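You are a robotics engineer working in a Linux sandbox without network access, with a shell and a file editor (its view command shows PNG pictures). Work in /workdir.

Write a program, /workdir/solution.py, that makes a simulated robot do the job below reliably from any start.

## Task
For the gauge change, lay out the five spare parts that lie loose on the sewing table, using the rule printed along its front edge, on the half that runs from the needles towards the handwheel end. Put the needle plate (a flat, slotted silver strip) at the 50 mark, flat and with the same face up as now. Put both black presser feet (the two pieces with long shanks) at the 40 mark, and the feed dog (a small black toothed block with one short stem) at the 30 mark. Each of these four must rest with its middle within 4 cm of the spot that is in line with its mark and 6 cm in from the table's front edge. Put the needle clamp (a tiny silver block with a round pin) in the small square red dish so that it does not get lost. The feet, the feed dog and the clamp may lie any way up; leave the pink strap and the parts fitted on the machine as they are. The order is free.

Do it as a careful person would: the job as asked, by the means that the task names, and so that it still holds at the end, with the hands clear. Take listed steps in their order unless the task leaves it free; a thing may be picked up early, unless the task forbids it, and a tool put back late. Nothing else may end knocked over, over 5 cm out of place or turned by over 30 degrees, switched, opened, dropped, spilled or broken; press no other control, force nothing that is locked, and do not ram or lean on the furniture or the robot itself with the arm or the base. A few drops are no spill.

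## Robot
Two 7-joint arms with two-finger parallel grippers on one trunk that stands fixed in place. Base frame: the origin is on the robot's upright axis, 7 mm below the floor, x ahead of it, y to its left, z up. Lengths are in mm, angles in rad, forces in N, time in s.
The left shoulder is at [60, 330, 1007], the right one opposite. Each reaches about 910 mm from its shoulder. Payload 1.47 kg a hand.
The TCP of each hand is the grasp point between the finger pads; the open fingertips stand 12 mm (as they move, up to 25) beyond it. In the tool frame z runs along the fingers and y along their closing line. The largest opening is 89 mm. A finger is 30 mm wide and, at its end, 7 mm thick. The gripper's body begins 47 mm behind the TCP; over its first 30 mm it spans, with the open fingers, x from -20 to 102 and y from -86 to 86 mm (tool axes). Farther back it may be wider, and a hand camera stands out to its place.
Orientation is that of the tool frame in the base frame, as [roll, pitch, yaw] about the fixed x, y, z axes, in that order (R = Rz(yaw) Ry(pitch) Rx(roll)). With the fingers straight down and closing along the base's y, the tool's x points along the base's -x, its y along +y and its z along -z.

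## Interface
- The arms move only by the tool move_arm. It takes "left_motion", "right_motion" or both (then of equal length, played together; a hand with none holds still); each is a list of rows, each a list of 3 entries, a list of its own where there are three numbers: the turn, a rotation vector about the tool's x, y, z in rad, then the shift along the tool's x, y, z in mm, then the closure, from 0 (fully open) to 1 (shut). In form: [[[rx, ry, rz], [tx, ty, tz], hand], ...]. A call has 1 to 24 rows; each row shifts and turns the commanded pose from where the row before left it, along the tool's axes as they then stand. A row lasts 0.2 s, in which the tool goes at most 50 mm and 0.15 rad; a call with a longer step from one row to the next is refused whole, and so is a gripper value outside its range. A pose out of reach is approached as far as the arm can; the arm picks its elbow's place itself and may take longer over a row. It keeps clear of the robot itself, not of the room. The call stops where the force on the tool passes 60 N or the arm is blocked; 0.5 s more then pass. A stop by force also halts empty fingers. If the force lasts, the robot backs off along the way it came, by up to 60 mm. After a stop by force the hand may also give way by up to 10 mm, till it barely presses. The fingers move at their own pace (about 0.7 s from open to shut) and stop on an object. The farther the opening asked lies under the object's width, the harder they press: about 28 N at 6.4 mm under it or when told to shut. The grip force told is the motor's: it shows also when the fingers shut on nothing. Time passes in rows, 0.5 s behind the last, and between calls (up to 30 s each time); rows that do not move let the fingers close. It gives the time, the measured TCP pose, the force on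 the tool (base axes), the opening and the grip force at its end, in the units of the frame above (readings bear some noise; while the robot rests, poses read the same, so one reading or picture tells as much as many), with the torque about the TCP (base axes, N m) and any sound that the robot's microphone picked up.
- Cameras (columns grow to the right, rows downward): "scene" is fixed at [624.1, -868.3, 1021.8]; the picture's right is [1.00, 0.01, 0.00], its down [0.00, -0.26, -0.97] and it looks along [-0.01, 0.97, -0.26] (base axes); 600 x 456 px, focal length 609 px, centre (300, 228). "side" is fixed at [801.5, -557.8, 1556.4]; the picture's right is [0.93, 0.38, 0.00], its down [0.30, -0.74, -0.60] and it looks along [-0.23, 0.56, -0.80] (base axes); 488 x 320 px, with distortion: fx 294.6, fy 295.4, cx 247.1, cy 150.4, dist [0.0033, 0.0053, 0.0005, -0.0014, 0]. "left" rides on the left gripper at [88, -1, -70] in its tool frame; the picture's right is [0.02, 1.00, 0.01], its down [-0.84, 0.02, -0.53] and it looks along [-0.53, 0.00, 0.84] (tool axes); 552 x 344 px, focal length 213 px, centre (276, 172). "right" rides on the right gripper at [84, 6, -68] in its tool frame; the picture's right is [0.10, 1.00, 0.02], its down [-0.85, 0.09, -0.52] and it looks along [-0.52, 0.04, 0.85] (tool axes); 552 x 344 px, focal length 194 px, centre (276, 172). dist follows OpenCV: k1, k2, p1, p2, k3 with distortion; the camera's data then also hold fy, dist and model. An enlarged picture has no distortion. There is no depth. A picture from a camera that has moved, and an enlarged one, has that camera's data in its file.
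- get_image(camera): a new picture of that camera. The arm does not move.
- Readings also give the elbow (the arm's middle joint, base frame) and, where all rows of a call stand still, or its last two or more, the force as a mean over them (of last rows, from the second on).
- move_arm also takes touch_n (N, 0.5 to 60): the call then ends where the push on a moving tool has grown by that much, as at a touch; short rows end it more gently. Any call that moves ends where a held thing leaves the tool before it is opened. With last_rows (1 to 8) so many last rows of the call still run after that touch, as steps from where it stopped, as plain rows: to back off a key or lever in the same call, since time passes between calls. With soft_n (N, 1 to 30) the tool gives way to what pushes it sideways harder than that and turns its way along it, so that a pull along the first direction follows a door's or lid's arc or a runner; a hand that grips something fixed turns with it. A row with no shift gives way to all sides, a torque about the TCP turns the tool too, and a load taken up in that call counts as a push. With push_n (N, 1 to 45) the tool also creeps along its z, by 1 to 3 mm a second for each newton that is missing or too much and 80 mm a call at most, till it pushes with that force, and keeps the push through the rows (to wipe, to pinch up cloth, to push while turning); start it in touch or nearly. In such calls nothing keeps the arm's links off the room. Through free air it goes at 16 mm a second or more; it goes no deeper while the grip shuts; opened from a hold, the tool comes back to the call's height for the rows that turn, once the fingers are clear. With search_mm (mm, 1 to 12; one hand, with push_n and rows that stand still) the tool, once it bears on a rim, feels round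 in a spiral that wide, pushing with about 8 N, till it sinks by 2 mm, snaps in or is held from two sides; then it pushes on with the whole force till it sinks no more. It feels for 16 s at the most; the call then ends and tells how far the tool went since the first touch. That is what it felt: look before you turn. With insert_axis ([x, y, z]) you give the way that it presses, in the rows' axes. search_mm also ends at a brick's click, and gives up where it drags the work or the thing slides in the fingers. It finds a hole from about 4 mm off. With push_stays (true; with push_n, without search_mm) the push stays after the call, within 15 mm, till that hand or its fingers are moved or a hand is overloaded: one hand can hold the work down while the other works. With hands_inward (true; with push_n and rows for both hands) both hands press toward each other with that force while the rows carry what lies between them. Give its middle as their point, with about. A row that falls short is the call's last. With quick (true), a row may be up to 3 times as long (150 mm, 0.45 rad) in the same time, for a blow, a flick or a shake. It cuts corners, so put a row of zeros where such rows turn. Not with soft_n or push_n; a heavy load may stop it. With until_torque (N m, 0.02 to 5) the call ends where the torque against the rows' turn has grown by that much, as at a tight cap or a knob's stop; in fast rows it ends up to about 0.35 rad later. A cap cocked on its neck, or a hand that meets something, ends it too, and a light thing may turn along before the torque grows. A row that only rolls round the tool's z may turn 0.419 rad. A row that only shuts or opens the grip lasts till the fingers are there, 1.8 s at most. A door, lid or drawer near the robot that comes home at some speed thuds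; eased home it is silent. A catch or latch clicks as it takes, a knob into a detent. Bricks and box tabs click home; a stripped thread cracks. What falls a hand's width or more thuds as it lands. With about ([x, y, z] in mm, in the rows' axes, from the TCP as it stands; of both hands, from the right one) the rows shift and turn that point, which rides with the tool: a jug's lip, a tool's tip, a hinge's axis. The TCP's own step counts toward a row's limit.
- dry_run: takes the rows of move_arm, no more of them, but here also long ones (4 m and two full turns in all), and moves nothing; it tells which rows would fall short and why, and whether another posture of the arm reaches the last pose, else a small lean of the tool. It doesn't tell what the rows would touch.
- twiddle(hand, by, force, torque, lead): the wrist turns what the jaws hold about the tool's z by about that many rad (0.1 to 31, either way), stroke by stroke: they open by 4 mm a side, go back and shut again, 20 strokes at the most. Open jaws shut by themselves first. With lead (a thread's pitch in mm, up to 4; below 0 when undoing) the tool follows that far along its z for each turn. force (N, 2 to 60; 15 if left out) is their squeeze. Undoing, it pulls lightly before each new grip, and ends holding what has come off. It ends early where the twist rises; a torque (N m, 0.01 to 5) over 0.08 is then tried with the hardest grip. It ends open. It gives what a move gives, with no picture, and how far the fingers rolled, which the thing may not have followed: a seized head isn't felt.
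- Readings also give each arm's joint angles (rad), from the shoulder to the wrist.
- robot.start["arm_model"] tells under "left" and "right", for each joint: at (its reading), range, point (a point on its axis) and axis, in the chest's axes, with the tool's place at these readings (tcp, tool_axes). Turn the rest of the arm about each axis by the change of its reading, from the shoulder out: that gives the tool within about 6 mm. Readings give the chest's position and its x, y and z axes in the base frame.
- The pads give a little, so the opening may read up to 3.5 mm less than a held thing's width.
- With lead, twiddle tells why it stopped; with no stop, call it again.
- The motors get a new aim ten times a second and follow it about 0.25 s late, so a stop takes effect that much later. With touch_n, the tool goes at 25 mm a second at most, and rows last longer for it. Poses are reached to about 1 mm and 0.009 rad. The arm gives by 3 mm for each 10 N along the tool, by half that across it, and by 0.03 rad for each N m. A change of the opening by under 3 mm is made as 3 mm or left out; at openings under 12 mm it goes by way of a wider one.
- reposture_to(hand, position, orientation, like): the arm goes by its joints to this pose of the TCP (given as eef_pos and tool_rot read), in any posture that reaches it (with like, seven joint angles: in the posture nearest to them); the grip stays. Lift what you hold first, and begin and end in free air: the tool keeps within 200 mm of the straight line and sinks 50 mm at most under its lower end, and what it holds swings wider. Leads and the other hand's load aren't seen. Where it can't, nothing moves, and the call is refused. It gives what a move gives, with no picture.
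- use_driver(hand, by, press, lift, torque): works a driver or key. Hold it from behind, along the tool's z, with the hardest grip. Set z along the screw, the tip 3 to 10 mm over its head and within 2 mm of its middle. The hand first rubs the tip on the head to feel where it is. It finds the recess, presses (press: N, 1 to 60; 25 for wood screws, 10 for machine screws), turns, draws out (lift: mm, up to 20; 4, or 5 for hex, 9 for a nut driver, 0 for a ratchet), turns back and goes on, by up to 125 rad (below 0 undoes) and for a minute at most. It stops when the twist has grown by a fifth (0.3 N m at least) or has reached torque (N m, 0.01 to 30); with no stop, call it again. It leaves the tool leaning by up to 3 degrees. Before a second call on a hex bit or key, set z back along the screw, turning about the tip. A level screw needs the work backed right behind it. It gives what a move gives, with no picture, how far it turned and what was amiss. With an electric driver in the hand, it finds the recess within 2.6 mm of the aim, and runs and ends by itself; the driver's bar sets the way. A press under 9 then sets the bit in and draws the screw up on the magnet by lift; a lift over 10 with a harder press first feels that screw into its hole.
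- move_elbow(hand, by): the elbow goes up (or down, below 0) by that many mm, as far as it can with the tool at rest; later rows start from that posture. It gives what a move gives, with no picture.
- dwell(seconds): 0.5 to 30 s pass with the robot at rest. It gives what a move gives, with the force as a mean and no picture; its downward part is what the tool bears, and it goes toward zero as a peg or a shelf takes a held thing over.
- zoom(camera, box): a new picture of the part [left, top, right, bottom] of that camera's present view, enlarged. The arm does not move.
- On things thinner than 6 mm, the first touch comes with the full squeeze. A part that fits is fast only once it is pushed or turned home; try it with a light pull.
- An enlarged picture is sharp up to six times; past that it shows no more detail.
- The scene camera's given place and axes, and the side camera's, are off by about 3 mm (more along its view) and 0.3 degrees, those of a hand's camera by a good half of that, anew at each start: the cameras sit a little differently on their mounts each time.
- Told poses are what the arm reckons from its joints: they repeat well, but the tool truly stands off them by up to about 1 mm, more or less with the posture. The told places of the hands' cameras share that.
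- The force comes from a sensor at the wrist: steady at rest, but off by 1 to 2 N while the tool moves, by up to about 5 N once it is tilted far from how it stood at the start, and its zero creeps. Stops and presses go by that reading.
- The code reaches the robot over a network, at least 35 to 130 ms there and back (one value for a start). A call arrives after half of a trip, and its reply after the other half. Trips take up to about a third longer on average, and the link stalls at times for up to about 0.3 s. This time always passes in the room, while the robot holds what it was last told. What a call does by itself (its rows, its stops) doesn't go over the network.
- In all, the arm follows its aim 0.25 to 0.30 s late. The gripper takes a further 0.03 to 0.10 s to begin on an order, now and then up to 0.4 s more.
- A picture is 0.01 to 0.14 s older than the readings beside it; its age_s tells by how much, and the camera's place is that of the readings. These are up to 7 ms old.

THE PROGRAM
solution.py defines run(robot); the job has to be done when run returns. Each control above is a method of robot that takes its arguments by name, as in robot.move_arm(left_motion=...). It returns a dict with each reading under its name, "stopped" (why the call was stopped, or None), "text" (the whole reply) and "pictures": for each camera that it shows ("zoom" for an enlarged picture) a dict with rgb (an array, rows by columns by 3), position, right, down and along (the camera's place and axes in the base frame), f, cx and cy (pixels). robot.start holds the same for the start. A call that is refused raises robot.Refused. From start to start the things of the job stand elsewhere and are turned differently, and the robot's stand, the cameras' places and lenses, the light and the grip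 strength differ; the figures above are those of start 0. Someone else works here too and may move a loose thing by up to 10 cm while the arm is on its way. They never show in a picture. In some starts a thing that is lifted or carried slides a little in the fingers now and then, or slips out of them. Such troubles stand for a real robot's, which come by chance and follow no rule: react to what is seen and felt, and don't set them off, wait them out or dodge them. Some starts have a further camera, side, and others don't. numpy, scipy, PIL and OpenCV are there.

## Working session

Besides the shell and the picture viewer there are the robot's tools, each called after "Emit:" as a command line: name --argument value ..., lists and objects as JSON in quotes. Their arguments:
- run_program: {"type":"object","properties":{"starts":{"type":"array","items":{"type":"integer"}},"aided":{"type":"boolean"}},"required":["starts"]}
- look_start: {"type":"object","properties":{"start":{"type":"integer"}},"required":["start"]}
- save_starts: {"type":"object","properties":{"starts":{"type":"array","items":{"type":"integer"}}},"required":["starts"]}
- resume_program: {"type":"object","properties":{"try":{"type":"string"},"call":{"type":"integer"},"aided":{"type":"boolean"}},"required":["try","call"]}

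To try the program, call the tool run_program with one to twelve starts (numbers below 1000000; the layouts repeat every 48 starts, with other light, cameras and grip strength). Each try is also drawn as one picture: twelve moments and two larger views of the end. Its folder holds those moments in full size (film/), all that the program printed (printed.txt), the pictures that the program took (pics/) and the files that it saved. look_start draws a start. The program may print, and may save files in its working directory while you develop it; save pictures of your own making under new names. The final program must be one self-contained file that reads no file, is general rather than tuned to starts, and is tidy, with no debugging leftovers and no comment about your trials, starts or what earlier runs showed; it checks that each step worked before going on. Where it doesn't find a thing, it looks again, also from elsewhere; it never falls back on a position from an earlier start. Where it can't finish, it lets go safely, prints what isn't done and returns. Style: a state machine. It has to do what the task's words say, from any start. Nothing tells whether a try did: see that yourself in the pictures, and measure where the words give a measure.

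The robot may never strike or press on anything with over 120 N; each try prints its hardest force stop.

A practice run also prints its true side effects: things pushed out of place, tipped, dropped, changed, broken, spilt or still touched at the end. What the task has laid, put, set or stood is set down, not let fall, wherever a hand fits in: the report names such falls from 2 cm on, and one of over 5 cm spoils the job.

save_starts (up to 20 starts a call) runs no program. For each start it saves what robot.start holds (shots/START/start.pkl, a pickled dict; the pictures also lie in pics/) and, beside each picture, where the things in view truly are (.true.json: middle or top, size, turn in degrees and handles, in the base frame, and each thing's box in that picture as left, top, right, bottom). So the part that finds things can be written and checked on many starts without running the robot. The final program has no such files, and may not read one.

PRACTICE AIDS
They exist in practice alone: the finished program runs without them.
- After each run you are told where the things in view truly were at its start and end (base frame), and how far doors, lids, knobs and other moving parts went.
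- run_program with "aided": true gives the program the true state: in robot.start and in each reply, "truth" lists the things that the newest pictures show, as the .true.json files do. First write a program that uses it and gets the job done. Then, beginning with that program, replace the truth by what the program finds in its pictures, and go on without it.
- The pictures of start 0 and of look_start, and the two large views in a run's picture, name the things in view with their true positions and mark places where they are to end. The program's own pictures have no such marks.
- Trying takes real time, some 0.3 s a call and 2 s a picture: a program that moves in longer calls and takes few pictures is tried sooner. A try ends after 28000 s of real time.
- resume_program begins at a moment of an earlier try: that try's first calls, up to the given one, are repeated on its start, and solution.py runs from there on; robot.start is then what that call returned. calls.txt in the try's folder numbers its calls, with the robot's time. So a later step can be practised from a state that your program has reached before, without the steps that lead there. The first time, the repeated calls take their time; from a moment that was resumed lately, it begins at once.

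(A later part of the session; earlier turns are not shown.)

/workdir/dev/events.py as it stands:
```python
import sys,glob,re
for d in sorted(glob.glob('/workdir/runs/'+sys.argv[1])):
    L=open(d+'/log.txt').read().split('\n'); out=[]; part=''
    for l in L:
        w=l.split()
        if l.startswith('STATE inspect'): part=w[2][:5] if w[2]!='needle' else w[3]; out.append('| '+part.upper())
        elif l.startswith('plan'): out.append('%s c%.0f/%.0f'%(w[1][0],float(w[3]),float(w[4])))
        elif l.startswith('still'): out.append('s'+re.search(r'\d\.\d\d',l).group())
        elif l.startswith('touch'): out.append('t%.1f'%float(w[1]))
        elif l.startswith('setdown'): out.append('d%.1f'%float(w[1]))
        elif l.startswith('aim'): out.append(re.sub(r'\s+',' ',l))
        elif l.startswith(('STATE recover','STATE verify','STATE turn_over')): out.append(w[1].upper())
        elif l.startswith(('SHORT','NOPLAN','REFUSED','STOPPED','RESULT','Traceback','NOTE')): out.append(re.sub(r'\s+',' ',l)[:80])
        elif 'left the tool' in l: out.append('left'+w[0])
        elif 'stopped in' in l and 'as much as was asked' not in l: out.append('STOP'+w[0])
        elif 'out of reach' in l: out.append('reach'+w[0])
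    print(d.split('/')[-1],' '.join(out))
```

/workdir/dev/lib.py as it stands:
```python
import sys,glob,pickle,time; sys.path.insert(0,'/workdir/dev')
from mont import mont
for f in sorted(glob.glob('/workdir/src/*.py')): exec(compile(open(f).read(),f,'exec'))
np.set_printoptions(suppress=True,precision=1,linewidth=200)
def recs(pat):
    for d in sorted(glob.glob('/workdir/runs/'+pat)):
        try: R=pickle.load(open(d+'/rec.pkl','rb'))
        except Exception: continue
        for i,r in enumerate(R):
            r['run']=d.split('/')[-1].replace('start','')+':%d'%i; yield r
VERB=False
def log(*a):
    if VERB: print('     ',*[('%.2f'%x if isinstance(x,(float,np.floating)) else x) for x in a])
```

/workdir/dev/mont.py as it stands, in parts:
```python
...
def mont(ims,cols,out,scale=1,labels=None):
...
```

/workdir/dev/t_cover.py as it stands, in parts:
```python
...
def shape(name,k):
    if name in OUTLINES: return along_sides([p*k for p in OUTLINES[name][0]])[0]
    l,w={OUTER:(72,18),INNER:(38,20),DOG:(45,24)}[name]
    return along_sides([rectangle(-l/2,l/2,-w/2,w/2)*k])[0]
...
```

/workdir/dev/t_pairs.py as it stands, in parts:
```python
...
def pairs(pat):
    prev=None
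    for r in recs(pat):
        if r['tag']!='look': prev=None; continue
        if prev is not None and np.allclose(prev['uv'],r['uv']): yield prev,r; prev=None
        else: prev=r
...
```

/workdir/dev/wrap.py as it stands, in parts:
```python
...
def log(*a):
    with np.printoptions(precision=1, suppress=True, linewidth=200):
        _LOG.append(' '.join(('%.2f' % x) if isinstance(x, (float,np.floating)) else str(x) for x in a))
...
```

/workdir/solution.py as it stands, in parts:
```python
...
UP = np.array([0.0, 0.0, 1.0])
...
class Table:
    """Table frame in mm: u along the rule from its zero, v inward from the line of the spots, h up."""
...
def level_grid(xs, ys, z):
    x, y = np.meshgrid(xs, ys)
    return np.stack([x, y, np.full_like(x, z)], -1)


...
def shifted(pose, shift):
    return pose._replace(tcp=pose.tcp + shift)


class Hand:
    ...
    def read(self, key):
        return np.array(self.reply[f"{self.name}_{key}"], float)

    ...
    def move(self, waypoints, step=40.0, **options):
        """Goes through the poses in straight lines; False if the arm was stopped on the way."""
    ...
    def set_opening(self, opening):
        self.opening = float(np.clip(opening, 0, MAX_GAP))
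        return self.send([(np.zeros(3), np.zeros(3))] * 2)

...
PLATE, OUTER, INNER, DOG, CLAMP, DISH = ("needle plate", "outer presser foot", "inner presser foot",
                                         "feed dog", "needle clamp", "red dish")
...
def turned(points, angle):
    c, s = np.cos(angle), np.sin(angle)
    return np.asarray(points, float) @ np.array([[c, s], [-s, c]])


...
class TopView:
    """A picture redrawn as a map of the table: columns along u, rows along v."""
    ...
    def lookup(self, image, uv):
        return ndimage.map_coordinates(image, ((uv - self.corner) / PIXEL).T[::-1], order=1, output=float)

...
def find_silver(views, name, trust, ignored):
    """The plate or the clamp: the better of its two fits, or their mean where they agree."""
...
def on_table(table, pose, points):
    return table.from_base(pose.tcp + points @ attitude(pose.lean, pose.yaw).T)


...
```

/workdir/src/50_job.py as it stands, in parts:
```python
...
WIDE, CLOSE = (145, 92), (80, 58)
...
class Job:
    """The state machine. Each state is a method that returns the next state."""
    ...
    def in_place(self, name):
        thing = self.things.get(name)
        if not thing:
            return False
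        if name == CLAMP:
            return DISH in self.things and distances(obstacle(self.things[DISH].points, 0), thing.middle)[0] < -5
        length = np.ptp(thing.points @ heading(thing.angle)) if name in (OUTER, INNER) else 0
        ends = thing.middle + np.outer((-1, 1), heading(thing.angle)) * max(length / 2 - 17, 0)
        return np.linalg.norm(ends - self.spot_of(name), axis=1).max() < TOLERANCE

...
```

Emit:
run_program --starts '[76,83,77,79,28,35,29,70]' --aided true

```text
start 76: the program ran to its end; ended at 347 s after 169 calls; force stops 0; side effects: none; picture: runs/018_start76/film.png
truly, at the start (base frame, mm): three eighths needle plate middle [627.0, -68.0, 808.0], turned 136.0 degrees; 50 cm mark of the table rule top [651.0, -382.0, 806.0], turned -94.0 degrees; three eighths outer presser foot middle [724.0, -15.0, 815.0], turned -93.0 degrees; 40 cm mark of the table rule top [658.0, -276.0, 806.0], turned -94.0 degrees; three eighths inner presser foot middle [703.0, -12.0, 823.0], turned -96.0 degrees; three eighths feed dog middle [698.0, 64.0, 811.0], turned -88.0 degrees; 30 cm mark of the table rule top [666.0, -170.0, 806.0], turned -94.0 degrees; three eighths needle clamp middle [733.0, 96.0, 810.0], turned -28.0 degrees; screw dish top [864.0, 446.0, 811.0], turned -61.0 degrees; right tension knob middle [785.0, 126.0, 933.0], turned to 0.0 degrees (shut -120.0, open 120.0); left tension knob middle [788.0, 164.0, 925.0], turned to 0.0 degrees (shut -120.0, open 120.0); stitch key middle [791.0, 75.0, 948.0], slid to -0.0 (shut 0.0, open 3.0); lamp key middle [789.0, 53.0, 948.0], slid to -0.0 (shut 0.0, open 3.0); three eighths presser foot sole middle [698.0, -11.0, 821.0], turned to 27.0 degrees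 (shut -4.0, open 27.0); denim strap middle [695.0, 169.0, 715.0], its own corners [[453.0, 265.0, 520.0], [433.0, 191.0, 520.0], [1014.0, 89.0, 808.0], [1022.0, 165.0, 808.0]], 76% lying open
truly, at the end (base frame, mm): three eighths needle plate middle [652.0, -382.0, 808.0], turned 146.0 degrees; 50 cm mark of the table rule top [651.0, -382.0, 806.0], turned -94.0 degrees; three eighths outer presser foot middle [665.0, -289.0, 815.0], turned -83.0 degrees; 40 cm mark of the table rule top [658.0, -276.0, 806.0], turned -94.0 degrees; three eighths inner presser foot middle [661.0, -249.0, 815.0], turned 169.0 degrees; three eighths feed dog middle [658.0, -151.0, 811.0], turned -122.0 degrees; 30 cm mark of the table rule top [666.0, -170.0, 806.0], turned -94.0 degrees; three eighths needle clamp middle [864.0, 446.0, 814.0], turned -28.0 degrees; screw dish top [864.0, 446.0, 811.0], turned -61.0 degrees; three eighths presser foot sole middle [638.0, -290.0, 821.0], turned to 26.6 degrees (shut -4.0, open 27.0); power switch middle [800.0, -525.0, 848.0], turned to -13.0 degrees (shut -13.0, open 13.0); handwheel middle [816.0, -321.0, 976.0], turned to 0.0 degrees (shut 0.0, open 360.0); speed knob middle [800.0, -456.0, 832.0], turned to 0.0 degrees (shut -70.0, open 70.0); reverse lever middle [769.0, -270.0, 879.0], turned to -0.0 degrees (shut 0.0, open 24.0)
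truly, parts that move: right tension knob turns from -120 (shut) to 120 (open) degrees: 0 at the start, 0 to 0 on the way, 0 at the end; left tension knob turns from -120 (shut) to 120 (open) degrees: 0 at the start, 0 to 0 on the way, 0 at the end; stitch key slides from 0 (shut) to 3 (open) mm: -0 at the start, -0 to -0 on the way, -0 at the end; lamp key slides from 0 (shut) to 3 (open) mm: -0 at the start, -0 to -0 on the way, -0 at the end; three eighths presser foot sole turns from -4 (shut) to 27 (open) degrees: 27 at the start, 26.6 to 27 on the way, 26.6 at the end; handwheel turns from 0 (shut) to 360 (open) degrees: 0 at the start, 0 to 0 on the way, 0 at the end; reverse lever turns from 0 (shut) to 24 (open) degrees: -0 at the start, -0 to -0 on the way, -0 at the end; power switch turns from -13 (shut) to 13 (open) degrees: -13 at the start, -13 to -13 on the way, -13 at the end
All five parts are laid out.

start 83: the program ran to its end; ended at 323 s after 150 calls; force stops 0; side effects: none; picture: runs/018_start83/film.png
truly, at the start (base frame, mm): three eighths needle plate middle [669.0, -9.0, 785.0], turned 88.0 degrees; 50 cm mark of the table rule top [647.0, -339.0, 784.0], turned -91.0 degrees; three eighths outer presser foot middle [700.0, 25.0, 792.0], turned -90.0 degrees; 40 cm mark of the table rule top [649.0, -235.0, 784.0], turned -91.0 degrees; three eighths inner presser foot middle [679.0, 26.0, 800.0], turned -93.0 degrees; three eighths feed dog middle [670.0, 101.0, 788.0], turned -85.0 degrees; 30 cm mark of the table rule top [651.0, -131.0, 784.0], turned -91.0 degrees; three eighths needle clamp middle [703.0, 134.0, 787.0], turned -25.0 degrees; screw dish top [762.0, 457.0, 788.0], turned 83.0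 degrees; reverse lever middle [757.0, -223.0, 855.0], turned to -0.0 degrees (shut 0.0, open 24.0); bobbin winder lever middle [804.0, -192.0, 1020.0], turned to 0.0 degrees (shut 0.0, open 25.0); stitch length dial middle [742.0, -125.0, 837.0], turned to 0.0 degrees (shut -192.0, open 135.0); handwheel middle [807.0, -271.0, 950.0], turned to 0.0 degrees (shut 0.0, open 360.0); right tension knob middle [752.0, 167.0, 909.0], turned to 0.0 degrees (shut -120.0, open 120.0); left tension knob middle [753.0, 204.0, 900.0], turned to 0.0 degrees (shut -120.0, open 120.0); thread take-up link middle [773.0, 153.0, 979.0], turned to 0.0 degrees (shut 0.0, open 52.0)
truly, at the end (base frame, mm): three eighths needle plate middle [648.0, -339.0, 785.0], turned 89.0 degrees; 50 cm mark of the table rule top [647.0, -339.0, 784.0], turned -91.0 degrees; three eighths outer presser foot middle [655.0, -249.0, 792.0], turned -83.0 degrees; 40 cm mark of the table rule top [649.0, -235.0, 784.0], turned -91.0 degrees; three eighths inner presser foot middle [651.0, -209.0, 793.0], turned -180.0 degrees; three eighths feed dog middle [653.0, -130.0, 788.0], turned -91.0 degrees; 30 cm mark of the table rule top [651.0, -131.0, 784.0], turned -91.0 degrees; three eighths needle clamp middle [761.0, 458.0, 791.0], turned -26.0 degrees; screw dish top [762.0, 458.0, 788.0], turned 83.0 degrees; three eighths presser foot sole middle [629.0, -250.0, 798.0], turned to 27.0 degrees (shut -4.0, open 27.0); screw dish middle [762.0, 458.0, 791.0], turned 83.0 degrees; power switch middle [801.0, -472.0, 825.0], turned to -13.0 degrees (shut -13.0, open 13.0); speed knob middle [797.0, -404.0, 809.0], turned to 0.0 degrees (shut -70.0, open 70.0); handwheel middle [807.0, -271.0, 950.0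], turned to 0.0 degrees (shut 0.0, open 360.0); left tension knob middle [753.0, 204.0, 900.0], turned to 0.0 degrees (shut -120.0, open 120.0); reverse lever middle [757.0, -223.0, 855.0], turned to -0.0 degrees (shut 0.0, open 24.0)
truly, parts that move: reverse lever turns from 0 (shut) to 24 (open) degrees: -0 at the start, -0 to -0 on the way, -0 at the end; bobbin winder lever turns from 0 (shut) to 25 (open) degrees: 0 at the start, 0 to 0 on the way, 0 at the end; stitch length dial turns from -192 (shut) to 135 (open) degrees: 0 at the start, 0 to 0 on the way, 0 at the end; handwheel turns from 0 (shut) to 360 (open) degrees: 0 at the start, 0 to 0 on the way, 0 at the end; right tension knob turns from -120 (shut) to 120 (open) degrees: 0 at the start, 0 to 0 on the way, 0 at the end; left tension knob turns from -120 (shut) to 120 (open) degrees: 0 at the start, 0 to 0 on the way, 0 at the end; thread take-up link turns from 0 (shut) to 52 (open) degrees: 0 at the start, 0 to 0 on the way, 0 at the end; three eighths presser foot sole turns from -4 (shut) to 27 (open) degrees: 27 at the start, 26.9 to 27 on the way, 27 at the end
All five parts are laid out.

start 77: the program ran to its end; ended at 338 s after 162 calls; force stops 0; side effects: none; picture: runs/018_start77/film.png
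truly, at the start (base frame, mm): three eighths needle plate middle [633.0, -62.0, 704.0], turned 179.0 degrees; 50 cm mark of the table rule top [652.0, -300.0, 702.0], turned -90.0 degrees; three eighths outer presser foot middle [694.0, 23.0, 710.0], turned -89.0 degrees; 40 cm mark of the table rule top [652.0, -208.0, 702.0], turned -90.0 degrees; three eighths inner presser foot middle [675.0, 23.0, 717.0], turned -92.0 degrees; three eighths feed dog middle [667.0, 89.0, 706.0], turned -84.0 degrees; 30 cm mark of the table rule top [653.0, -116.0, 702.0], turned -90.0 degrees; three eighths needle clamp middle [695.0, 119.0, 705.0], turned -24.0 degrees; screw dish top [758.0, 373.0, 706.0], turned -2.0 degrees; right tension knob middle [739.0, 149.0, 813.0], turned to 0.0 degrees (shut -120.0, open 120.0); thread take-up link middle [757.0, 136.0, 875.0], turned to 0.0 degrees (shut 0.0, open 52.0); left tension knob middle [739.0, 182.0, 806.0], turned to 0.0 degrees (shut -120.0, open 120.0); stitch key middle [747.0, 105.0, 826.0], slid to -0.0 (shut 0.0, open 3.0); lamp key middle [747.0, 85.0, 826.0], slid to -0.0 (shut 0.0, open 3.0); three eighths presser foot sole middle [671.0, 24.0, 715.0], turned to 27.0 degrees (shut -4.0, open 27.0); quarter inch needle clamp middle [785.0, 160.0, 765.0], turned -90.0 degrees
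truly, at the end (base frame, mm): three eighths needle plate middle [653.0, -301.0, 704.0], turned 180.0 degrees; 50 cm mark of the table rule top [652.0, -300.0, 702.0], turned -90.0 degrees; three eighths outer presser foot middle [656.0, -221.0, 710.0], turned -80.0 degrees; 40 cm mark of the table rule top [652.0, -208.0, 702.0], turned -90.0 degrees; three eighths inner presser foot middle [654.0, -187.0, 710.0], turned 177.0 degrees; three eighths feed dog middle [653.0, -115.0, 706.0], turned -88.0 degrees; 30 cm mark of the table rule top [653.0, -116.0, 702.0], turned -90.0 degrees; three eighths needle clamp middle [759.0, 379.0, 709.0], turned 10.0 degrees; screw dish top [758.0, 373.0, 706.0], turned -2.0 degrees; three eighths presser foot sole middle [633.0, -223.0, 715.0], turned to 26.5 degrees (shut -4.0, open 27.0); screw dish middle [758.0, 373.0, 709.0], turned -2.0 degrees; power switch middle [790.0, -416.0, 739.0], turned to -13.0 degrees (shut -13.0, open 13.0); speed knob middle [786.0, -357.0, 724.0], turned to 0.0 degrees (shut -70.0, open 70.0); handwheel middle [792.0, -238.0, 850.0], turned to 0.0 degrees (shut 0.0, open 360.0); left tension knob middle [739.0, 182.0, 806.0], turned to 0.0 degrees (shut -120.0, open 120.0)
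truly, parts that move: right tension knob turns from -120 (shut) to 120 (open) degrees: 0 at the start, 0 to 0 on the way, 0 at the end; thread take-up link turns from 0 (shut) to 52 (open) degrees: 0 at the start, 0 to 0 on the way, 0 at the end; left tension knob turns from -120 (shut) to 120 (open) degrees: 0 at the start, 0 to 0 on the way, 0 at the end; stitch key slides from 0 (shut) to 3 (open) mm: -0 at the start, -0 to -0 on the way, -0 at the end; lamp key slides from 0 (shut) to 3 (open) mm: -0 at the start, -0 to -0 on the way, -0 at the end; three eighths presser foot sole turns from -4 (shut) to 27 (open) degrees: 27 at the start, 26.5 to 27 on the way, 26.5 at the end; bobbin winder lever turns from 0 (shut) to 25 (open) degrees: 0 at the start, 0 to 0 on the way, 0 at the end; winder spindle turns from 0 (shut) to 360 (open) degrees: 0 at the start, 0 to 0 on the way, 0 at the end
All five parts are laid out.

start 79: the program ran to its end; ended at 338 s after 159 calls; force stops 0; side effects: none; picture: runs/018_start79/film.png
truly, at the start (base frame, mm): three eighths needle plate middle [663.0, -90.0, 746.0], turned 162.0 degrees; 50 cm mark of the table rule top [660.0, -357.0, 745.0], turned -93.0 degrees; three eighths outer presser foot middle [722.0, -19.0, 753.0], turned -92.0 degrees; 40 cm mark of the table rule top [666.0, -260.0, 745.0], turned -93.0 degrees; three eighths inner presser foot middle [702.0, -18.0, 760.0], turned -95.0 degrees; three eighths feed dog middle [697.0, 52.0, 749.0], turned -87.0 degrees; 30 cm mark of the table rule top [671.0, -163.0, 745.0], turned -93.0 degrees; three eighths needle clamp middle [728.0, 82.0, 748.0], turned -27.0 degrees; screw dish top [855.0, 304.0, 749.0], turned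 1.0 degrees; reverse lever middle [767.0, -253.0, 812.0], turned to -0.0 degrees (shut 0.0, open 24.0); bobbin winder lever middle [812.0, -226.0, 965.0], turned to 0.0 degrees (shut 0.0, open 25.0); stitch length dial middle [756.0, -161.0, 794.0], turned to 0.0 degrees (shut -192.0, open 135.0); handwheel middle [811.0, -299.0, 900.0], turned to 0.0 degrees (shut 0.0, open 360.0); winder spindle middle [817.0, -201.0, 963.0], turned to 0.0 degrees (shut 0.0, open 360.0); three eighths presser foot sole middle [698.0, -17.0, 758.0], turned to 27.0 degrees (shut -4.0, open 27.0); speed knob middle [798.0, -423.0, 768.0], turned to 0.0 degrees (shut -70.0, open 70.0)
truly, at the end (base frame, mm): three eighths needle plate middle [661.0, -359.0, 746.0], turned 162.0 degrees; 50 cm mark of the table rule top [660.0, -357.0, 745.0], turned -93.0 degrees; three eighths outer presser foot middle [670.0, -275.0, 753.0], turned -92.0 degrees; 40 cm mark of the table rule top [666.0, -260.0, 745.0], turned -93.0 degrees; three eighths inner presser foot middle [667.0, -240.0, 753.0], turned 155.0 degrees; three eighths feed dog middle [662.0, -155.0, 749.0], turned -123.0 degrees; 30 cm mark of the table rule top [671.0, -163.0, 745.0], turned -93.0 degrees; three eighths needle clamp middle [859.0, 310.0, 752.0], turned 5.0 degrees; screw dish top [855.0, 304.0, 749.0], turned 1.0 degrees; three eighths presser foot sole middle [646.0, -272.0, 758.0], turned to 25.9 degrees (shut -4.0, open 27.0); power switch middle [800.0, -486.0, 783.0], turned to -13.0 degrees (shut -13.0, open 13.0); speed knob middle [798.0, -423.0, 768.0], turned to 0.0 degrees (shut -70.0, open 70.0); handwheel middle [811.0, -299.0, 900.0], turned to 0.0 degrees (shut 0.0, open 360.0); reverse lever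 middle [767.0, -253.0, 812.0], turned to -0.0 degrees (shut 0.0, open 24.0)
truly, parts that move: reverse lever turns from 0 (shut) to 24 (open) degrees: -0 at the start, -0 to -0 on the way, -0 at the end; bobbin winder lever turns from 0 (shut) to 25 (open) degrees: 0 at the start, 0 to 0 on the way, 0 at the end; stitch length dial turns from -192 (shut) to 135 (open) degrees: 0 at the start, 0 to 0 on the way, 0 at the end; handwheel turns from 0 (shut) to 360 (open) degrees: 0 at the start, 0 to 0 on the way, 0 at the end; winder spindle turns from 0 (shut) to 360 (open) degrees: 0 at the start, 0 to 0 on the way, 0 at the end; three eighths presser foot sole turns from -4 (shut) to 27 (open) degrees: 27 at the start, 25.9 to 27 on the way, 25.9 at the end; speed knob turns from -70 (shut) to 70 (open) degrees: 0 at the start, 0 to 0 on the way, 0 at the end; power switch turns from -13 (shut) to 13 (open) degrees: -13 at the start, -13 to -13 on the way, -13 at the end
All five parts are laid out.

start 28: the program ran to its end; ended at 345 s after 161 calls; force stops 0; side effects: none; picture: runs/018_start28/film.png
truly, at the start (base frame, mm): three eighths needle plate middle [627.0, -68.0, 808.0], turned 136.0 degrees; 50 cm mark of the table rule top [651.0, -382.0, 806.0], turned -94.0 degrees; three eighths outer presser foot middle [724.0, -15.0, 815.0], turned -93.0 degrees; 40 cm mark of the table rule top [658.0, -276.0, 806.0], turned -94.0 degrees; three eighths inner presser foot middle [703.0, -12.0, 823.0], turned -96.0 degrees; three eighths feed dog middle [698.0, 64.0, 811.0], turned -88.0 degrees; 30 cm mark of the table rule top [666.0, -170.0, 806.0], turned -94.0 degrees; three eighths needle clamp middle [733.0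, 96.0, 810.0], turned -28.0 degrees; screw dish top [864.0, 446.0, 811.0], turned -61.0 degrees; thread take-up link middle [805.0, 111.0, 1005.0], turned to 0.0 degrees (shut 0.0, open 52.0); stitch key middle [791.0, 75.0, 948.0], slid to -0.0 (shut 0.0, open 3.0); lamp key middle [789.0, 53.0, 948.0], slid to -0.0 (shut 0.0, open 3.0); right tension knob middle [785.0, 126.0, 933.0], turned to 0.0 degrees (shut -120.0, open 120.0)
truly, at the end (base frame, mm): three eighths needle plate middle [651.0, -382.0, 808.0], turned 146.0 degrees; 50 cm mark of the table rule top [651.0, -382.0, 806.0], turned -94.0 degrees; three eighths outer presser foot middle [663.0, -289.0, 815.0], turned -84.0 degrees; 40 cm mark of the table rule top [658.0, -276.0, 806.0], turned -94.0 degrees; three eighths inner presser foot middle [660.0, -250.0, 815.0], turned -179.0 degrees; three eighths feed dog middle [658.0, -150.0, 811.0], turned -123.0 degrees; 30 cm mark of the table rule top [666.0, -170.0, 806.0], turned -94.0 degrees; three eighths needle clamp middle [864.0, 446.0, 814.0], turned -52.0 degrees; screw dish top [864.0, 446.0, 811.0], turned -61.0 degrees; three eighths presser foot sole middle [636.0, -290.0, 821.0], turned to 27.0 degrees (shut -4.0, open 27.0); power switch middle [800.0, -525.0, 848.0], turned to -13.0 degrees (shut -13.0, open 13.0); handwheel middle [816.0, -321.0, 976.0], turned to 0.0 degrees (shut 0.0, open 360.0); speed knob middle [800.0, -456.0, 832.0], turned to 0.0 degrees (shut -70.0, open 70.0); reverse lever middle [769.0, -270.0, 879.0], turned to -0.0 degrees (shut 0.0, open 24.0)
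truly, parts that move: thread take-up link turns from 0 (shut) to 52 (open) degrees: 0 at the start, 0 to 0 on the way, 0 at the end; stitch key slides from 0 (shut) to 3 (open) mm: -0 at the start, -0 to -0 on the way, -0 at the end; lamp key slides from 0 (shut) to 3 (open) mm: -0 at the start, -0 to -0 on the way, -0 at the end; right tension knob turns from -120 (shut) to 120 (open) degrees: 0 at the start, 0 to 0 on the way, 0 at the end; handwheel turns from 0 (shut) to 360 (open) degrees: 0 at the start, 0 to 0 on the way, 0 at the end; reverse lever turns from 0 (shut) to 24 (open) degrees: -0 at the start, -0 to -0 on the way, -0 at the end; power switch turns from -13 (shut) to 13 (open) degrees: -13 at the start, -13 to -13 on the way, -13 at the end; speed knob turns from -70 (shut) to 70 (open) degrees: 0 at the start, 0 to 0 on the way, 0 at the end
All five parts are laid out.

start 35: the program ran to its end; ended at 368 s after 168 calls; force stops 0; side effects: none; picture: runs/018_start35/film.png
truly, at the start (base frame, mm): three eighths needle plate middle [669.0, -9.0, 785.0], turned 88.0 degrees; 50 cm mark of the table rule top [647.0, -339.0, 784.0], turned -91.0 degrees; three eighths outer presser foot middle [700.0, 25.0, 792.0], turned -90.0 degrees; 40 cm mark of the table rule top [649.0, -235.0, 784.0], turned -91.0 degrees; three eighths inner presser foot middle [679.0, 26.0, 800.0], turned -93.0 degrees; three eighths feed dog middle [670.0, 101.0, 788.0], turned -85.0 degrees; 30 cm mark of the table rule top [651.0, -131.0, 784.0], turned -91.0 degrees; three eighths needle clamp middle [703.0, 134.0, 787.0], turned -25.0 degrees; screw dish top [762.0, 457.0, 788.0], turned 83.0 degrees; thread take-up link middle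 [773.0, 152.0, 979.0], turned to 0.0 degrees (shut 0.0, open 52.0); right tension knob middle [752.0, 167.0, 909.0], turned to 0.0 degrees (shut -120.0, open 120.0); stitch key middle [761.0, 117.0, 924.0], slid to -0.0 (shut 0.0, open 3.0); left tension knob middle [753.0, 204.0, 900.0], turned to 0.0 degrees (shut -120.0, open 120.0); lamp key middle [760.0, 95.0, 924.0], slid to -0.0 (shut 0.0, open 3.0); three eighths presser foot sole middle [674.0, 27.0, 798.0], turned to 27.0 degrees (shut -4.0, open 27.0); quarter inch needle clamp middle [805.0, 178.0, 854.0], turned -91.0 degrees
truly, at the end (base frame, mm): three eighths needle plate middle [647.0, -339.0, 785.0], turned 78.0 degrees; 50 cm mark of the table rule top [647.0, -339.0, 784.0], turned -91.0 degrees; three eighths outer presser foot middle [654.0, -248.0, 792.0], turned -79.0 degrees; 40 cm mark of the table rule top [649.0, -235.0, 784.0], turned -91.0 degrees; three eighths inner presser foot middle [651.0, -210.0, 793.0], turned 172.0 degrees; three eighths feed dog middle [652.0, -129.0, 788.0], turned -90.0 degrees; 30 cm mark of the table rule top [651.0, -131.0, 784.0], turned -91.0 degrees; three eighths needle clamp middle [762.0, 456.0, 791.0], turned -25.0 degrees; screw dish top [762.0, 457.0, 788.0], turned 83.0 degrees; three eighths presser foot sole middle [628.0, -250.0, 799.0], turned to 23.9 degrees (shut -4.0, open 27.0); screw dish middle [762.0, 457.0, 791.0], turned 83.0 degrees; power switch middle [801.0, -472.0, 825.0], turned to -13.0 degrees (shut -13.0, open 13.0); speed knob middle [797.0, -405.0, 809.0], turned to 0.0 degrees (shut -70.0, open 70.0); handwheel middle [806.0, -271.0, 950.0], turned to 0.0 degrees (shut 0.0, open 360.0); left tension knob middle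 [753.0, 204.0, 900.0], turned to 0.0 degrees (shut -120.0, open 120.0); reverse lever middle [757.0, -224.0, 855.0], turned to -0.0 degrees (shut 0.0, open 24.0)
truly, parts that move: thread take-up link turns from 0 (shut) to 52 (open) degrees: 0 at the start, 0 to 0 on the way, 0 at the end; right tension knob turns from -120 (shut) to 120 (open) degrees: 0 at the start, 0 to 0 on the way, 0 at the end; stitch key slides from 0 (shut) to 3 (open) mm: -0 at the start, -0 to -0 on the way, -0 at the end; left tension knob turns from -120 (shut) to 120 (open) degrees: 0 at the start, 0 to 0 on the way, 0 at the end; lamp key slides from 0 (shut) to 3 (open) mm: -0 at the start, -0 to -0 on the way, -0 at the end; three eighths presser foot sole turns from -4 (shut) to 27 (open) degrees: 27 at the start, 23.9 to 27 on the way, 23.9 at the end; bobbin winder lever turns from 0 (shut) to 25 (open) degrees: 0 at the start, 0 to 0 on the way, 0 at the end; winder spindle turns from 0 (shut) to 360 (open) degrees: 0 at the start, 0 to 0 on the way, 0 at the end
The needle plate didn't arrive (slipped); taking it up again.
All five parts are laid out.

start 29: the program ran to its end; ended at 335 s after 159 calls; force stops 0; side effects: none; picture: runs/018_start29/film.png
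truly, at the start (base frame, mm): three eighths needle plate middle [633.0, -62.0, 704.0], turned 179.0 degrees; 50 cm mark of the table rule top [652.0, -300.0, 702.0], turned -90.0 degrees; three eighths outer presser foot middle [694.0, 23.0, 710.0], turned -89.0 degrees; 40 cm mark of the table rule top [653.0, -208.0, 702.0], turned -90.0 degrees; three eighths inner presser foot middle [675.0, 24.0, 717.0], turned -92.0 degrees; three eighths feed dog middle [667.0, 90.0, 706.0], turned -84.0 degrees; 30 cm mark of the table rule top [653.0, -116.0, 702.0], turned -90.0 degrees; three eighths needle clamp middle [695.0, 119.0, 705.0], turned -24.0 degrees; screw dish top [758.0, 373.0, 706.0], turned -2.0 degrees; thread take-up link middle [757.0, 137.0, 875.0], turned to 0.0 degrees (shut 0.0, open 52.0); left tension knob middle [739.0, 182.0, 806.0], turned to 0.0 degrees (shut -120.0, open 120.0); right tension knob middle [739.0, 149.0, 813.0], turned to 0.0 degrees (shut -120.0, open 120.0); stitch key middle [747.0, 105.0, 826.0], slid to -0.0 (shut 0.0, open 3.0); lamp key middle [747.0, 86.0, 826.0], slid to -0.0 (shut 0.0, open 3.0); bobbin winder lever middle [790.0, -168.0, 911.0], turned to 0.0 degrees (shut 0.0, open 25.0); winder spindle middle [793.0, -144.0, 909.0], turned to 0.0 degrees (shut 0.0, open 360.0)
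truly, at the end (base frame, mm): three eighths needle plate middle [653.0, -300.0, 704.0], turned 179.0 degrees; 50 cm mark of the table rule top [652.0, -300.0, 702.0], turned -90.0 degrees; three eighths outer presser foot middle [657.0, -222.0, 710.0], turned -80.0 degrees; 40 cm mark of the table rule top [653.0, -208.0, 702.0], turned -90.0 degrees; three eighths inner presser foot middle [655.0, -186.0, 710.0], turned 172.0 degrees; three eighths feed dog middle [655.0, -114.0, 706.0], turned -89.0 degrees; 30 cm mark of the table rule top [653.0, -116.0, 702.0], turned -90.0 degrees; three eighths needle clamp middle [759.0, 373.0, 709.0], turned -24.0 degrees; screw dish top [758.0, 373.0, 706.0], turned -2.0 degrees; three eighths presser foot sole middle [634.0, -225.0, 715.0], turned to 26.2 degrees (shut -4.0, open 27.0); screw dish middle [758.0, 373.0, 709.0], turned -2.0 degrees; power switch middle [790.0, -416.0, 739.0], turned to -13.0 degrees (shut -13.0, open 13.0); speed knob middle [786.0, -356.0, 724.0], turned to 0.0 degrees (shut -70.0, open 70.0); handwheel middle [792.0, -238.0, 850.0], turned to 0.0 degrees (shut 0.0, open 360.0); left tension knob middle [739.0, 182.0, 806.0], turned to 0.0 degrees (shut -120.0, open 120.0)
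truly, parts that move: thread take-up link turns from 0 (shut) to 52 (open) degrees: 0 at the start, 0 to 0 on the way, 0 at the end; left tension knob turns from -120 (shut) to 120 (open) degrees: 0 at the start, 0 to 0 on the way, 0 at the end; right tension knob turns from -120 (shut) to 120 (open) degrees: 0 at the start, 0 to 0 on the way, 0 at the end; stitch key slides from 0 (shut) to 3 (open) mm: -0 at the start, -0 to -0 on the way, -0 at the end; lamp key slides from 0 (shut) to 3 (open) mm: -0 at the start, -0 to -0 on the way, -0 at the end; bobbin winder lever turns from 0 (shut) to 25 (open) degrees: 0 at the start, 0 to 0 on the way, 0 at the end; winder spindle turns from 0 (shut) to 360 (open) degrees: 0 at the start, 0 to 0 on the way, 0 at the end; handwheel turns from 0 (shut) to 360 (open) degrees: 0 at the start, 0 to 0 on the way, 0 at the end
All five parts are laid out.

start 70: the program ran to its end; ended at 325 s after 150 calls; force stops 0; side effects: none; picture: runs/018_start70/film.png
truly, at the start (base frame, mm): three eighths needle plate middle [722.0, -88.0, 789.0], turned -5.0 degrees; 50 cm mark of the table rule top [670.0, -385.0, 787.0], turned -91.0 degrees; three eighths outer presser foot middle [722.0, -19.0, 796.0], turned -89.0 degrees; 40 cm mark of the table rule top [672.0, -281.0, 787.0], turned -91.0 degrees; three eighths inner presser foot middle [700.0, -18.0, 803.0], turned -92.0 degrees; three eighths feed dog middle [692.0, 57.0, 792.0], turned -84.0 degrees; 30 cm mark of the table rule top [674.0, -176.0, 787.0], turned -91.0 degrees; three eighths needle clamp middle [724.0, 90.0, 791.0], turned -25.0 degrees; screw dish top [873.0, 389.0, 792.0], turned 13.0 degrees; right tension knob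 middle [774.0, 123.0, 913.0], turned to 0.0 degrees (shut -120.0, open 120.0); left tension knob middle [774.0, 161.0, 904.0], turned to 0.0 degrees (shut -120.0, open 120.0); thread take-up link middle [795.0, 109.0, 983.0], turned to 0.0 degrees (shut 0.0, open 52.0); three eighths presser foot sole middle [696.0, -18.0, 801.0], turned to 27.0 degrees (shut -4.0, open 27.0); denim strap middle [676.0, 161.0, 705.0], its own corners [[410.0, 254.0, 549.0], [388.0, 182.0, 549.0], [1002.0, 101.0, 789.0], [1006.0, 176.0, 789.0]], 81% lying open; stitch length dial middle [765.0, -170.0, 840.0], turned to 0.0 degrees (shut -192.0, open 135.0); reverse lever middle [780.0, -268.0, 859.0], turned to -0.0 degrees (shut 0.0, open 24.0)
truly, at the end (base frame, mm): three eighths needle plate middle [672.0, -385.0, 789.0], turned -16.0 degrees; 50 cm mark of the table rule top [670.0, -385.0, 787.0], turned -91.0 degrees; three eighths outer presser foot middle [679.0, -295.0, 796.0], turned -92.0 degrees; 40 cm mark of the table rule top [672.0, -281.0, 787.0], turned -91.0 degrees; three eighths inner presser foot middle [674.0, -255.0, 795.0], turned 154.0 degrees; three eighths feed dog middle [675.0, -174.0, 792.0], turned -100.0 degrees; 30 cm mark of the table rule top [674.0, -176.0, 787.0], turned -91.0 degrees; three eighths needle clamp middle [873.0, 389.0, 795.0], turned -34.0 degrees; screw dish top [873.0, 389.0, 792.0], turned 13.0 degrees; three eighths presser foot sole middle [653.0, -292.0, 801.0], turned to 27.0 degrees (shut -4.0, open 27.0); handwheel middle [830.0, -316.0, 954.0], turned to 0.0 degrees (shut 0.0, open 360.0); reverse lever middle [780.0, -268.0, 859.0], turned to -0.0 degrees (shut 0.0, open 24.0); speed knob middle [821.0, -450.0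, 812.0], turned to 0.0 degrees (shut -70.0, open 70.0)
truly, parts that move: right tension knob turns from -120 (shut) to 120 (open) degrees: 0 at the start, 0 to 0 on the way, 0 at the end; left tension knob turns from -120 (shut) to 120 (open) degrees: 0 at the start, 0 to 0 on the way, 0 at the end; thread take-up link turns from 0 (shut) to 52 (open) degrees: 0 at the start, 0 to 0 on the way, 0 at the end; three eighths presser foot sole turns from -4 (shut) to 27 (open) degrees: 27 at the start, 27 to 27 on the way, 27 at the end; stitch length dial turns from -192 (shut) to 135 (open) degrees: 0 at the start, 0 to 0 on the way, 0 at the end; reverse lever turns from 0 (shut) to 24 (open) degrees: -0 at the start, -0 to -0 on the way, -0 at the end; bobbin winder lever turns from 0 (shut) to 25 (open) degrees: 0 at the start, 0 to 0 on the way, 0 at the end; winder spindle turns from 0 (shut) to 360 (open) degrees: 0 at the start, 0 to 0 on the way, 0 at the end
All five parts are laid out.
```

```bash
cd /workdir && python3 dev/events.py '018*' | sed 's/SHORT[^]]*][^]]*]/S/g'; sed -n '/STATE grasp feed/,/STATE choose/p' runs/018_start28/log.txt | grep -v 'pic\|metal\|scores' | cut -c1-130 | head -16; grep -A1 'STATE make_plan feed' runs/018_start28/log.txt
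```

```text
018_start28 | PLATE r c0/0 s0.66 t-1.3 d-1.2 | OUTER r c1/1 s0.88 t-0.8 left#59 d0.4 | INNER r c1/1 s0.76 t-0.9 d0.4 | FEED l c1/1 s1.07 t0.4 d0.1 | CLAMP l c4/4 s0.45 t0.1 aim [-0.6 2.3] d2.3 VERIFY RESULT OK plate 0 outer 14 inner 26 dog 22 clamp 0 calls 161
018_start29 | PLATE r c0/0 s0.87 t-0.1 d-0.2 | OUTER r c1/1 s0.90 t0.0 d1.0 | INNER r c0/0 s0.90 t-0.7 d0.4 | FEED l c2/2 s1.09 t5.2 d5.7 | CLAMP l c7/7 s0.47 t4.8 aim [-2.9 2. ] d4.8 VERIFY RESULT OK plate 1 outer 15 inner 22 dog 3 clamp 1 calls 159
018_start35 | PLATE r c12/12 s0.90 t-1.7 left#32 RECOVER | PLATE r c0/0 s0.74 t-1.4 d-1.5 | OUTER r c1/1 s0.90 t-1.0 d0.3 | INNER r c0/0 s0.63 t-1.3 d-0.7 | FEED l c1/1 s1.00 t-0.5 d-0.7 | CLAMP l c8/8 s0.38 t0.2 aim [-4.4 0.8] d-0.0 VERIFY RESULT OK plate 0 outer 14 inner 25 dog 2 clamp 1 calls 168
018_start70 | PLATE r c5/5 s0.78 t1.1 d1.2 | OUTER r c1/1 s0.94 t1.1 d1.8 | INNER r c0/0 s0.72 t0.5 d1.3 | FEED r c1/1 s1.08 t1.7 d1.2 | CLAMP l c6/6 s0.49 t0.8 aim [-2.7 3.2] d1.3 VERIFY RESULT OK plate 2 outer 16 inner 26 dog 2 clamp 0 calls 150
018_start76 | PLATE r c0/0 s0.83 t0.6 d0.8 | OUTER r c1/1 s0.99 t0.9 d2.4 | INNER r c0/0 s0.90 t0.7 d1.4 | FEED l c1/1 s1.08 t1.9 d2.0 | CLAMP l c6/6 s0.38 t2.1 aim [-2.5 2.9] d2.1 VERIFY | INNER RESULT OK plate 1 outer 15 inner 27 dog 21 clamp 0 calls 169
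018_start77 | PLATE r c0/0 s0.87 t0.7 d0.7 | OUTER r c1/1 s0.96 t1.2 d2.3 | INNER r c0/0 s0.90 t0.7 d6.4 | FEED l c2/2 s1.12 t2.1 d1.8 | CLAMP l c9/9 s0.51 t1.8 left#136 aim [-1. 3.2] d3.8 VERIFY RESULT OK plate 1 outer 14 inner 21 dog 1 clamp 6 calls 162
018_start79 | PLATE r c0/0 s0.74 t-1.8 d-1.9 | OUTER r c1/1 s0.93 t-1.3 d-0.2 | INNER r c0/0 s0.91 t-1.9 d-1.1 | FEED l c1/1 s1.05 t0.1 d0.0 | CLAMP l c5/5 s0.53 t0.1 aim [-1.1 3. ] d0.8 VERIFY RESULT OK plate 2 outer 16 inner 20 dog 12 clamp 7 calls 159
018_start83 | PLATE r c10/10 s0.88 t-1.7 d-1.1 | OUTER r c1/1 s0.88 t-1.0 d0.3 | INNER r c0/0 s0.79 t-1.3 d-0.6 | FEED l c1/1 s1.01 t0.2 d0.1 | CLAMP l c6/6 s0.51 t0.1 aim [-1.3 1. ] d0.2 VERIFY RESULT OK plate 1 outer 15 inner 26 dog 2 clamp 1 calls 150
STATE grasp feed dog
   #104 215s l 21 {'touch_n': 2.5} [713.8, 63.4, 835.4] F [-0.2, -0.1, 0.4] g 16.70 0.10 j7 [ 0.2  0.8  0.3 -2.2] el 1181 stopped 
   #105 216s l 10 {'touch_n': 2.5} [714.1, 63.6, 835.4] F [-0.3, -0.1, 0.5] g 16.70 0.00 j7 [ 0.2  0.8  0.3 -2.2] el 1181 stopped 
touch 0.36 -1.32
   #106 217s l 2  [714.0, 63.9, 835.2] F [0.0, -0.1, 0.0] g 5.70 24.30 j7 [ 0.2  0.8  0.3 -2.3] el 1181 
STATE carry feed dog
     TRUE e eighths feed dog [82. 14.  6.] -> [82. 14. 14.] yaw 167.00 tilt 92
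   #107 219s l 6  [714.1, 63.9, 843.4] F [-0.5, 0.0, -0.4] g 5.70 24.20 j7 [ 0.2  0.8  0.3 -2.3] el 1183 
     TRUE e eighths feed dog [82. 14. 14.] -> [300. -11.  14.] yaw 134.00 tilt 92
   #108 223s l 19  [670.5, -158.3, 843.1] F [-0.3, -0.4, -0.3] g 5.70 24.00 j7 [ 0.5  1.1  0.4 -2.6] el 1096 
STATE set_down feed dog
     TRUE e eighths feed dog [300. -11.  14.] -> [299. -11.   6.] yaw 137.00 tilt 92
   #109 226s l 14 {'touch_n': 2.5} [671.1, -157.8, 835.1] F [0.0, 0.1, 0.7] g 5.70 24.00 j7 [ 0.5  1.1  0.4 -2.6] el 1090 stopped 
setdown 0.06
   #110 227s l 2  [671.0, -157.8, 835.4] F [-0.1, -0.1, 0.6] g 12.90 0.10 j7 [ 0.5  1.1  0.4 -2.6] el 1090 
   #111 229s l 6  [670.6, -158.1, 877.3] F [0.2, -0.1, -0.2] g 12.90 0.00 j7 [ 0.5  1.1  0.4 -2.7] el 1101 
STATE make_plan feed dog
plan left cost 1.40 1.40 turn 90.00 yaw 6.08 -23.92 lean [19.9  2.1] [18.3 -8.1] w 8.67 16.67 to [299.9 -12. ] lift 8.00
```

View /workdir/runs/018_start35/film.png

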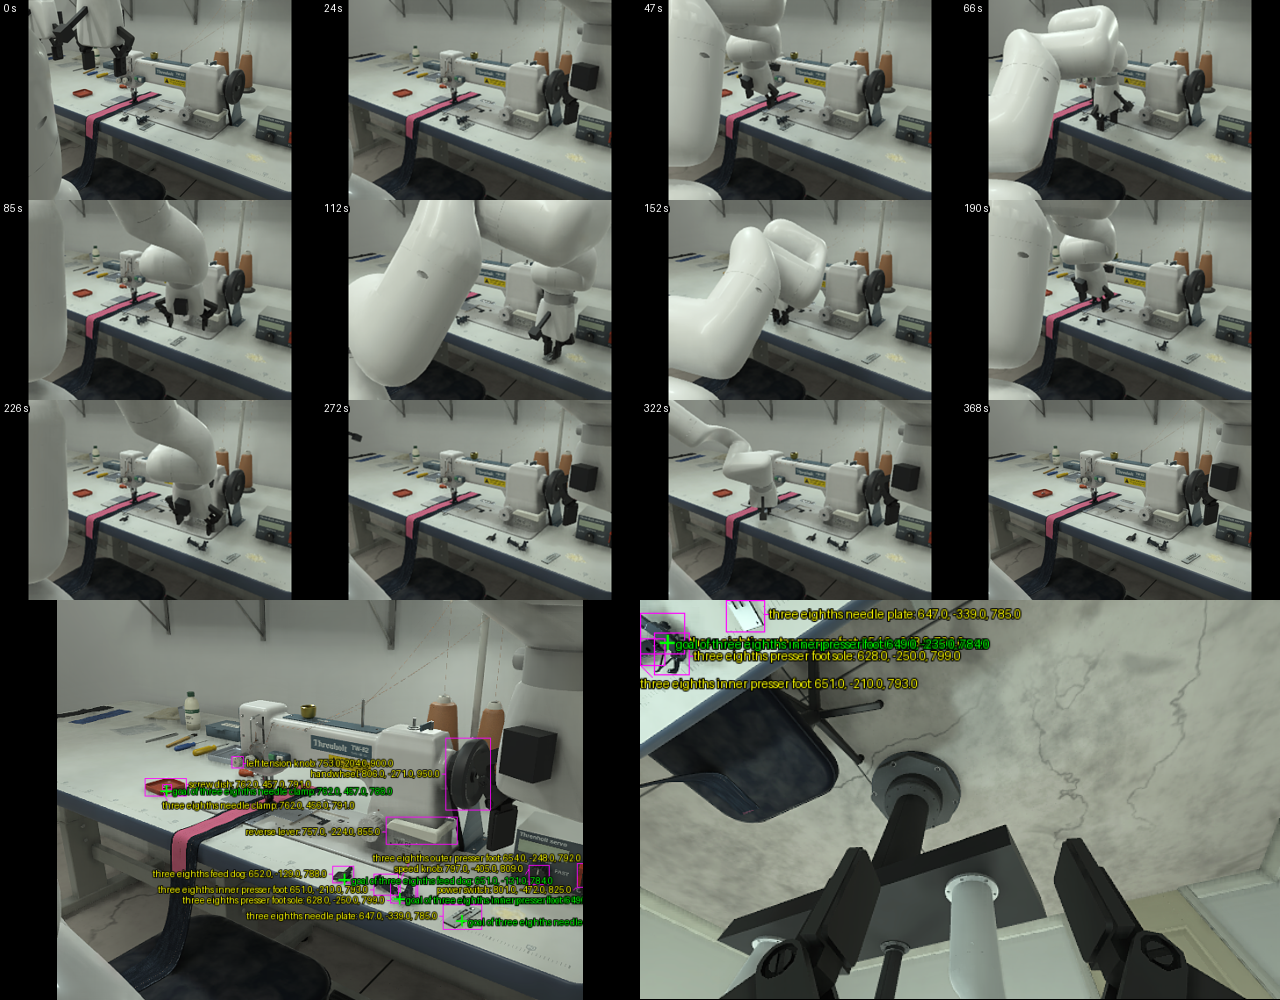

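```bash
cd /workdir && python3 - <<'E'
def sub(f,a,b,n=1):
    s=open(f).read(); assert s.count(a)==n,(f,a,s.count(a)); open(f,'w').write(s.replace(a,b))
J='src/50_job.py'
sub(J,"""        if not thing:
            return False
""","""        if not thing or name == DISH:
            return False
""")
E
cat > dev/exp_faults.py <<'E'

_carry, _make_plan = Job.carry, Job.make_plan
_done = set()
def carry(self):
    if self.part not in _done and self.part != PLATE:
        _done.add(self.part)
        hand, route = self.hand, self.plan.route
        level = self.level() * UP
        rng = np.random.default_rng(int(self.table.origin[0] * 1000) + len(_done))
        if self.part == CLAMP:
            us = np.array([on_table(self.table, p, np.array([0, 0, 25.0]))[0] for p in route]); k = int(np.abs(us - rng.uniform(-50, 10)).argmin())
        else:
            k = int(len(route) * rng.uniform(0.3, 0.9))
        hand.move([shifted(hand.pose, 7 * UP), shifted(route[0], level)], step=3)
        hand.move([shifted(p, level) for p in route[1:k + 1]], step=20)
        hand.set_opening(hand.gap + 8); hand.set_opening(hand.opening)
        log('NOTE dropped')
        return self.recover
    return _carry(self)
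def make_plan(self):
    if self.part == CLAMP and CLAMP in _done and DISH not in _done and DISH in self.things:
        _done.add(DISH); d = self.things[DISH]; s = np.array([-55.0, 35.0 if d.middle[1] < 80 else -50.0])
        self.things[DISH] = d._replace(middle=d.middle + s, points=d.points + s); log('NOTE dish faked')
    return _make_plan(self)
Job.carry, Job.make_plan = carry, make_plan
E
cat src/*.py dev/wrap.py dev/exp_faults.py > solution.py
cat > /tmp/t.py <<'E'
exec(open('/workdir/dev/t_pairs.py').read().split("if __name__")[0])
ims=[];labs=[]
for a,b in pairs('018*'):
    if a['part']!=PLATE or tuple(a['half'])!=CLOSE: continue
    T=Table(*a['table']); vs=[TopView(T,r['pic'],r['uv'],r['half']) for r in (a,b)]
    p=find_silver(vs,PLATE,1.0*vs[0].top,[~v.seen for v in vs])
    g=level_grid(np.arange(-38,38,0.25),np.arange(-15,15,0.25),0)[...,:2]
    uv=p.middle+turned(g.reshape(-1,2)*T.scale,p.angle)
    im=np.mean([v.lookup(v.grey,uv) for v in vs],0).reshape(g.shape[:2])
    ims.append(np.dstack([np.clip(im*200,0,255).astype(np.uint8)]*3)); labs.append('')
mont(ims,4,'/tmp/m.png',1,labs)
E
python3 /tmp/t.py
```

```text
(no output)
```

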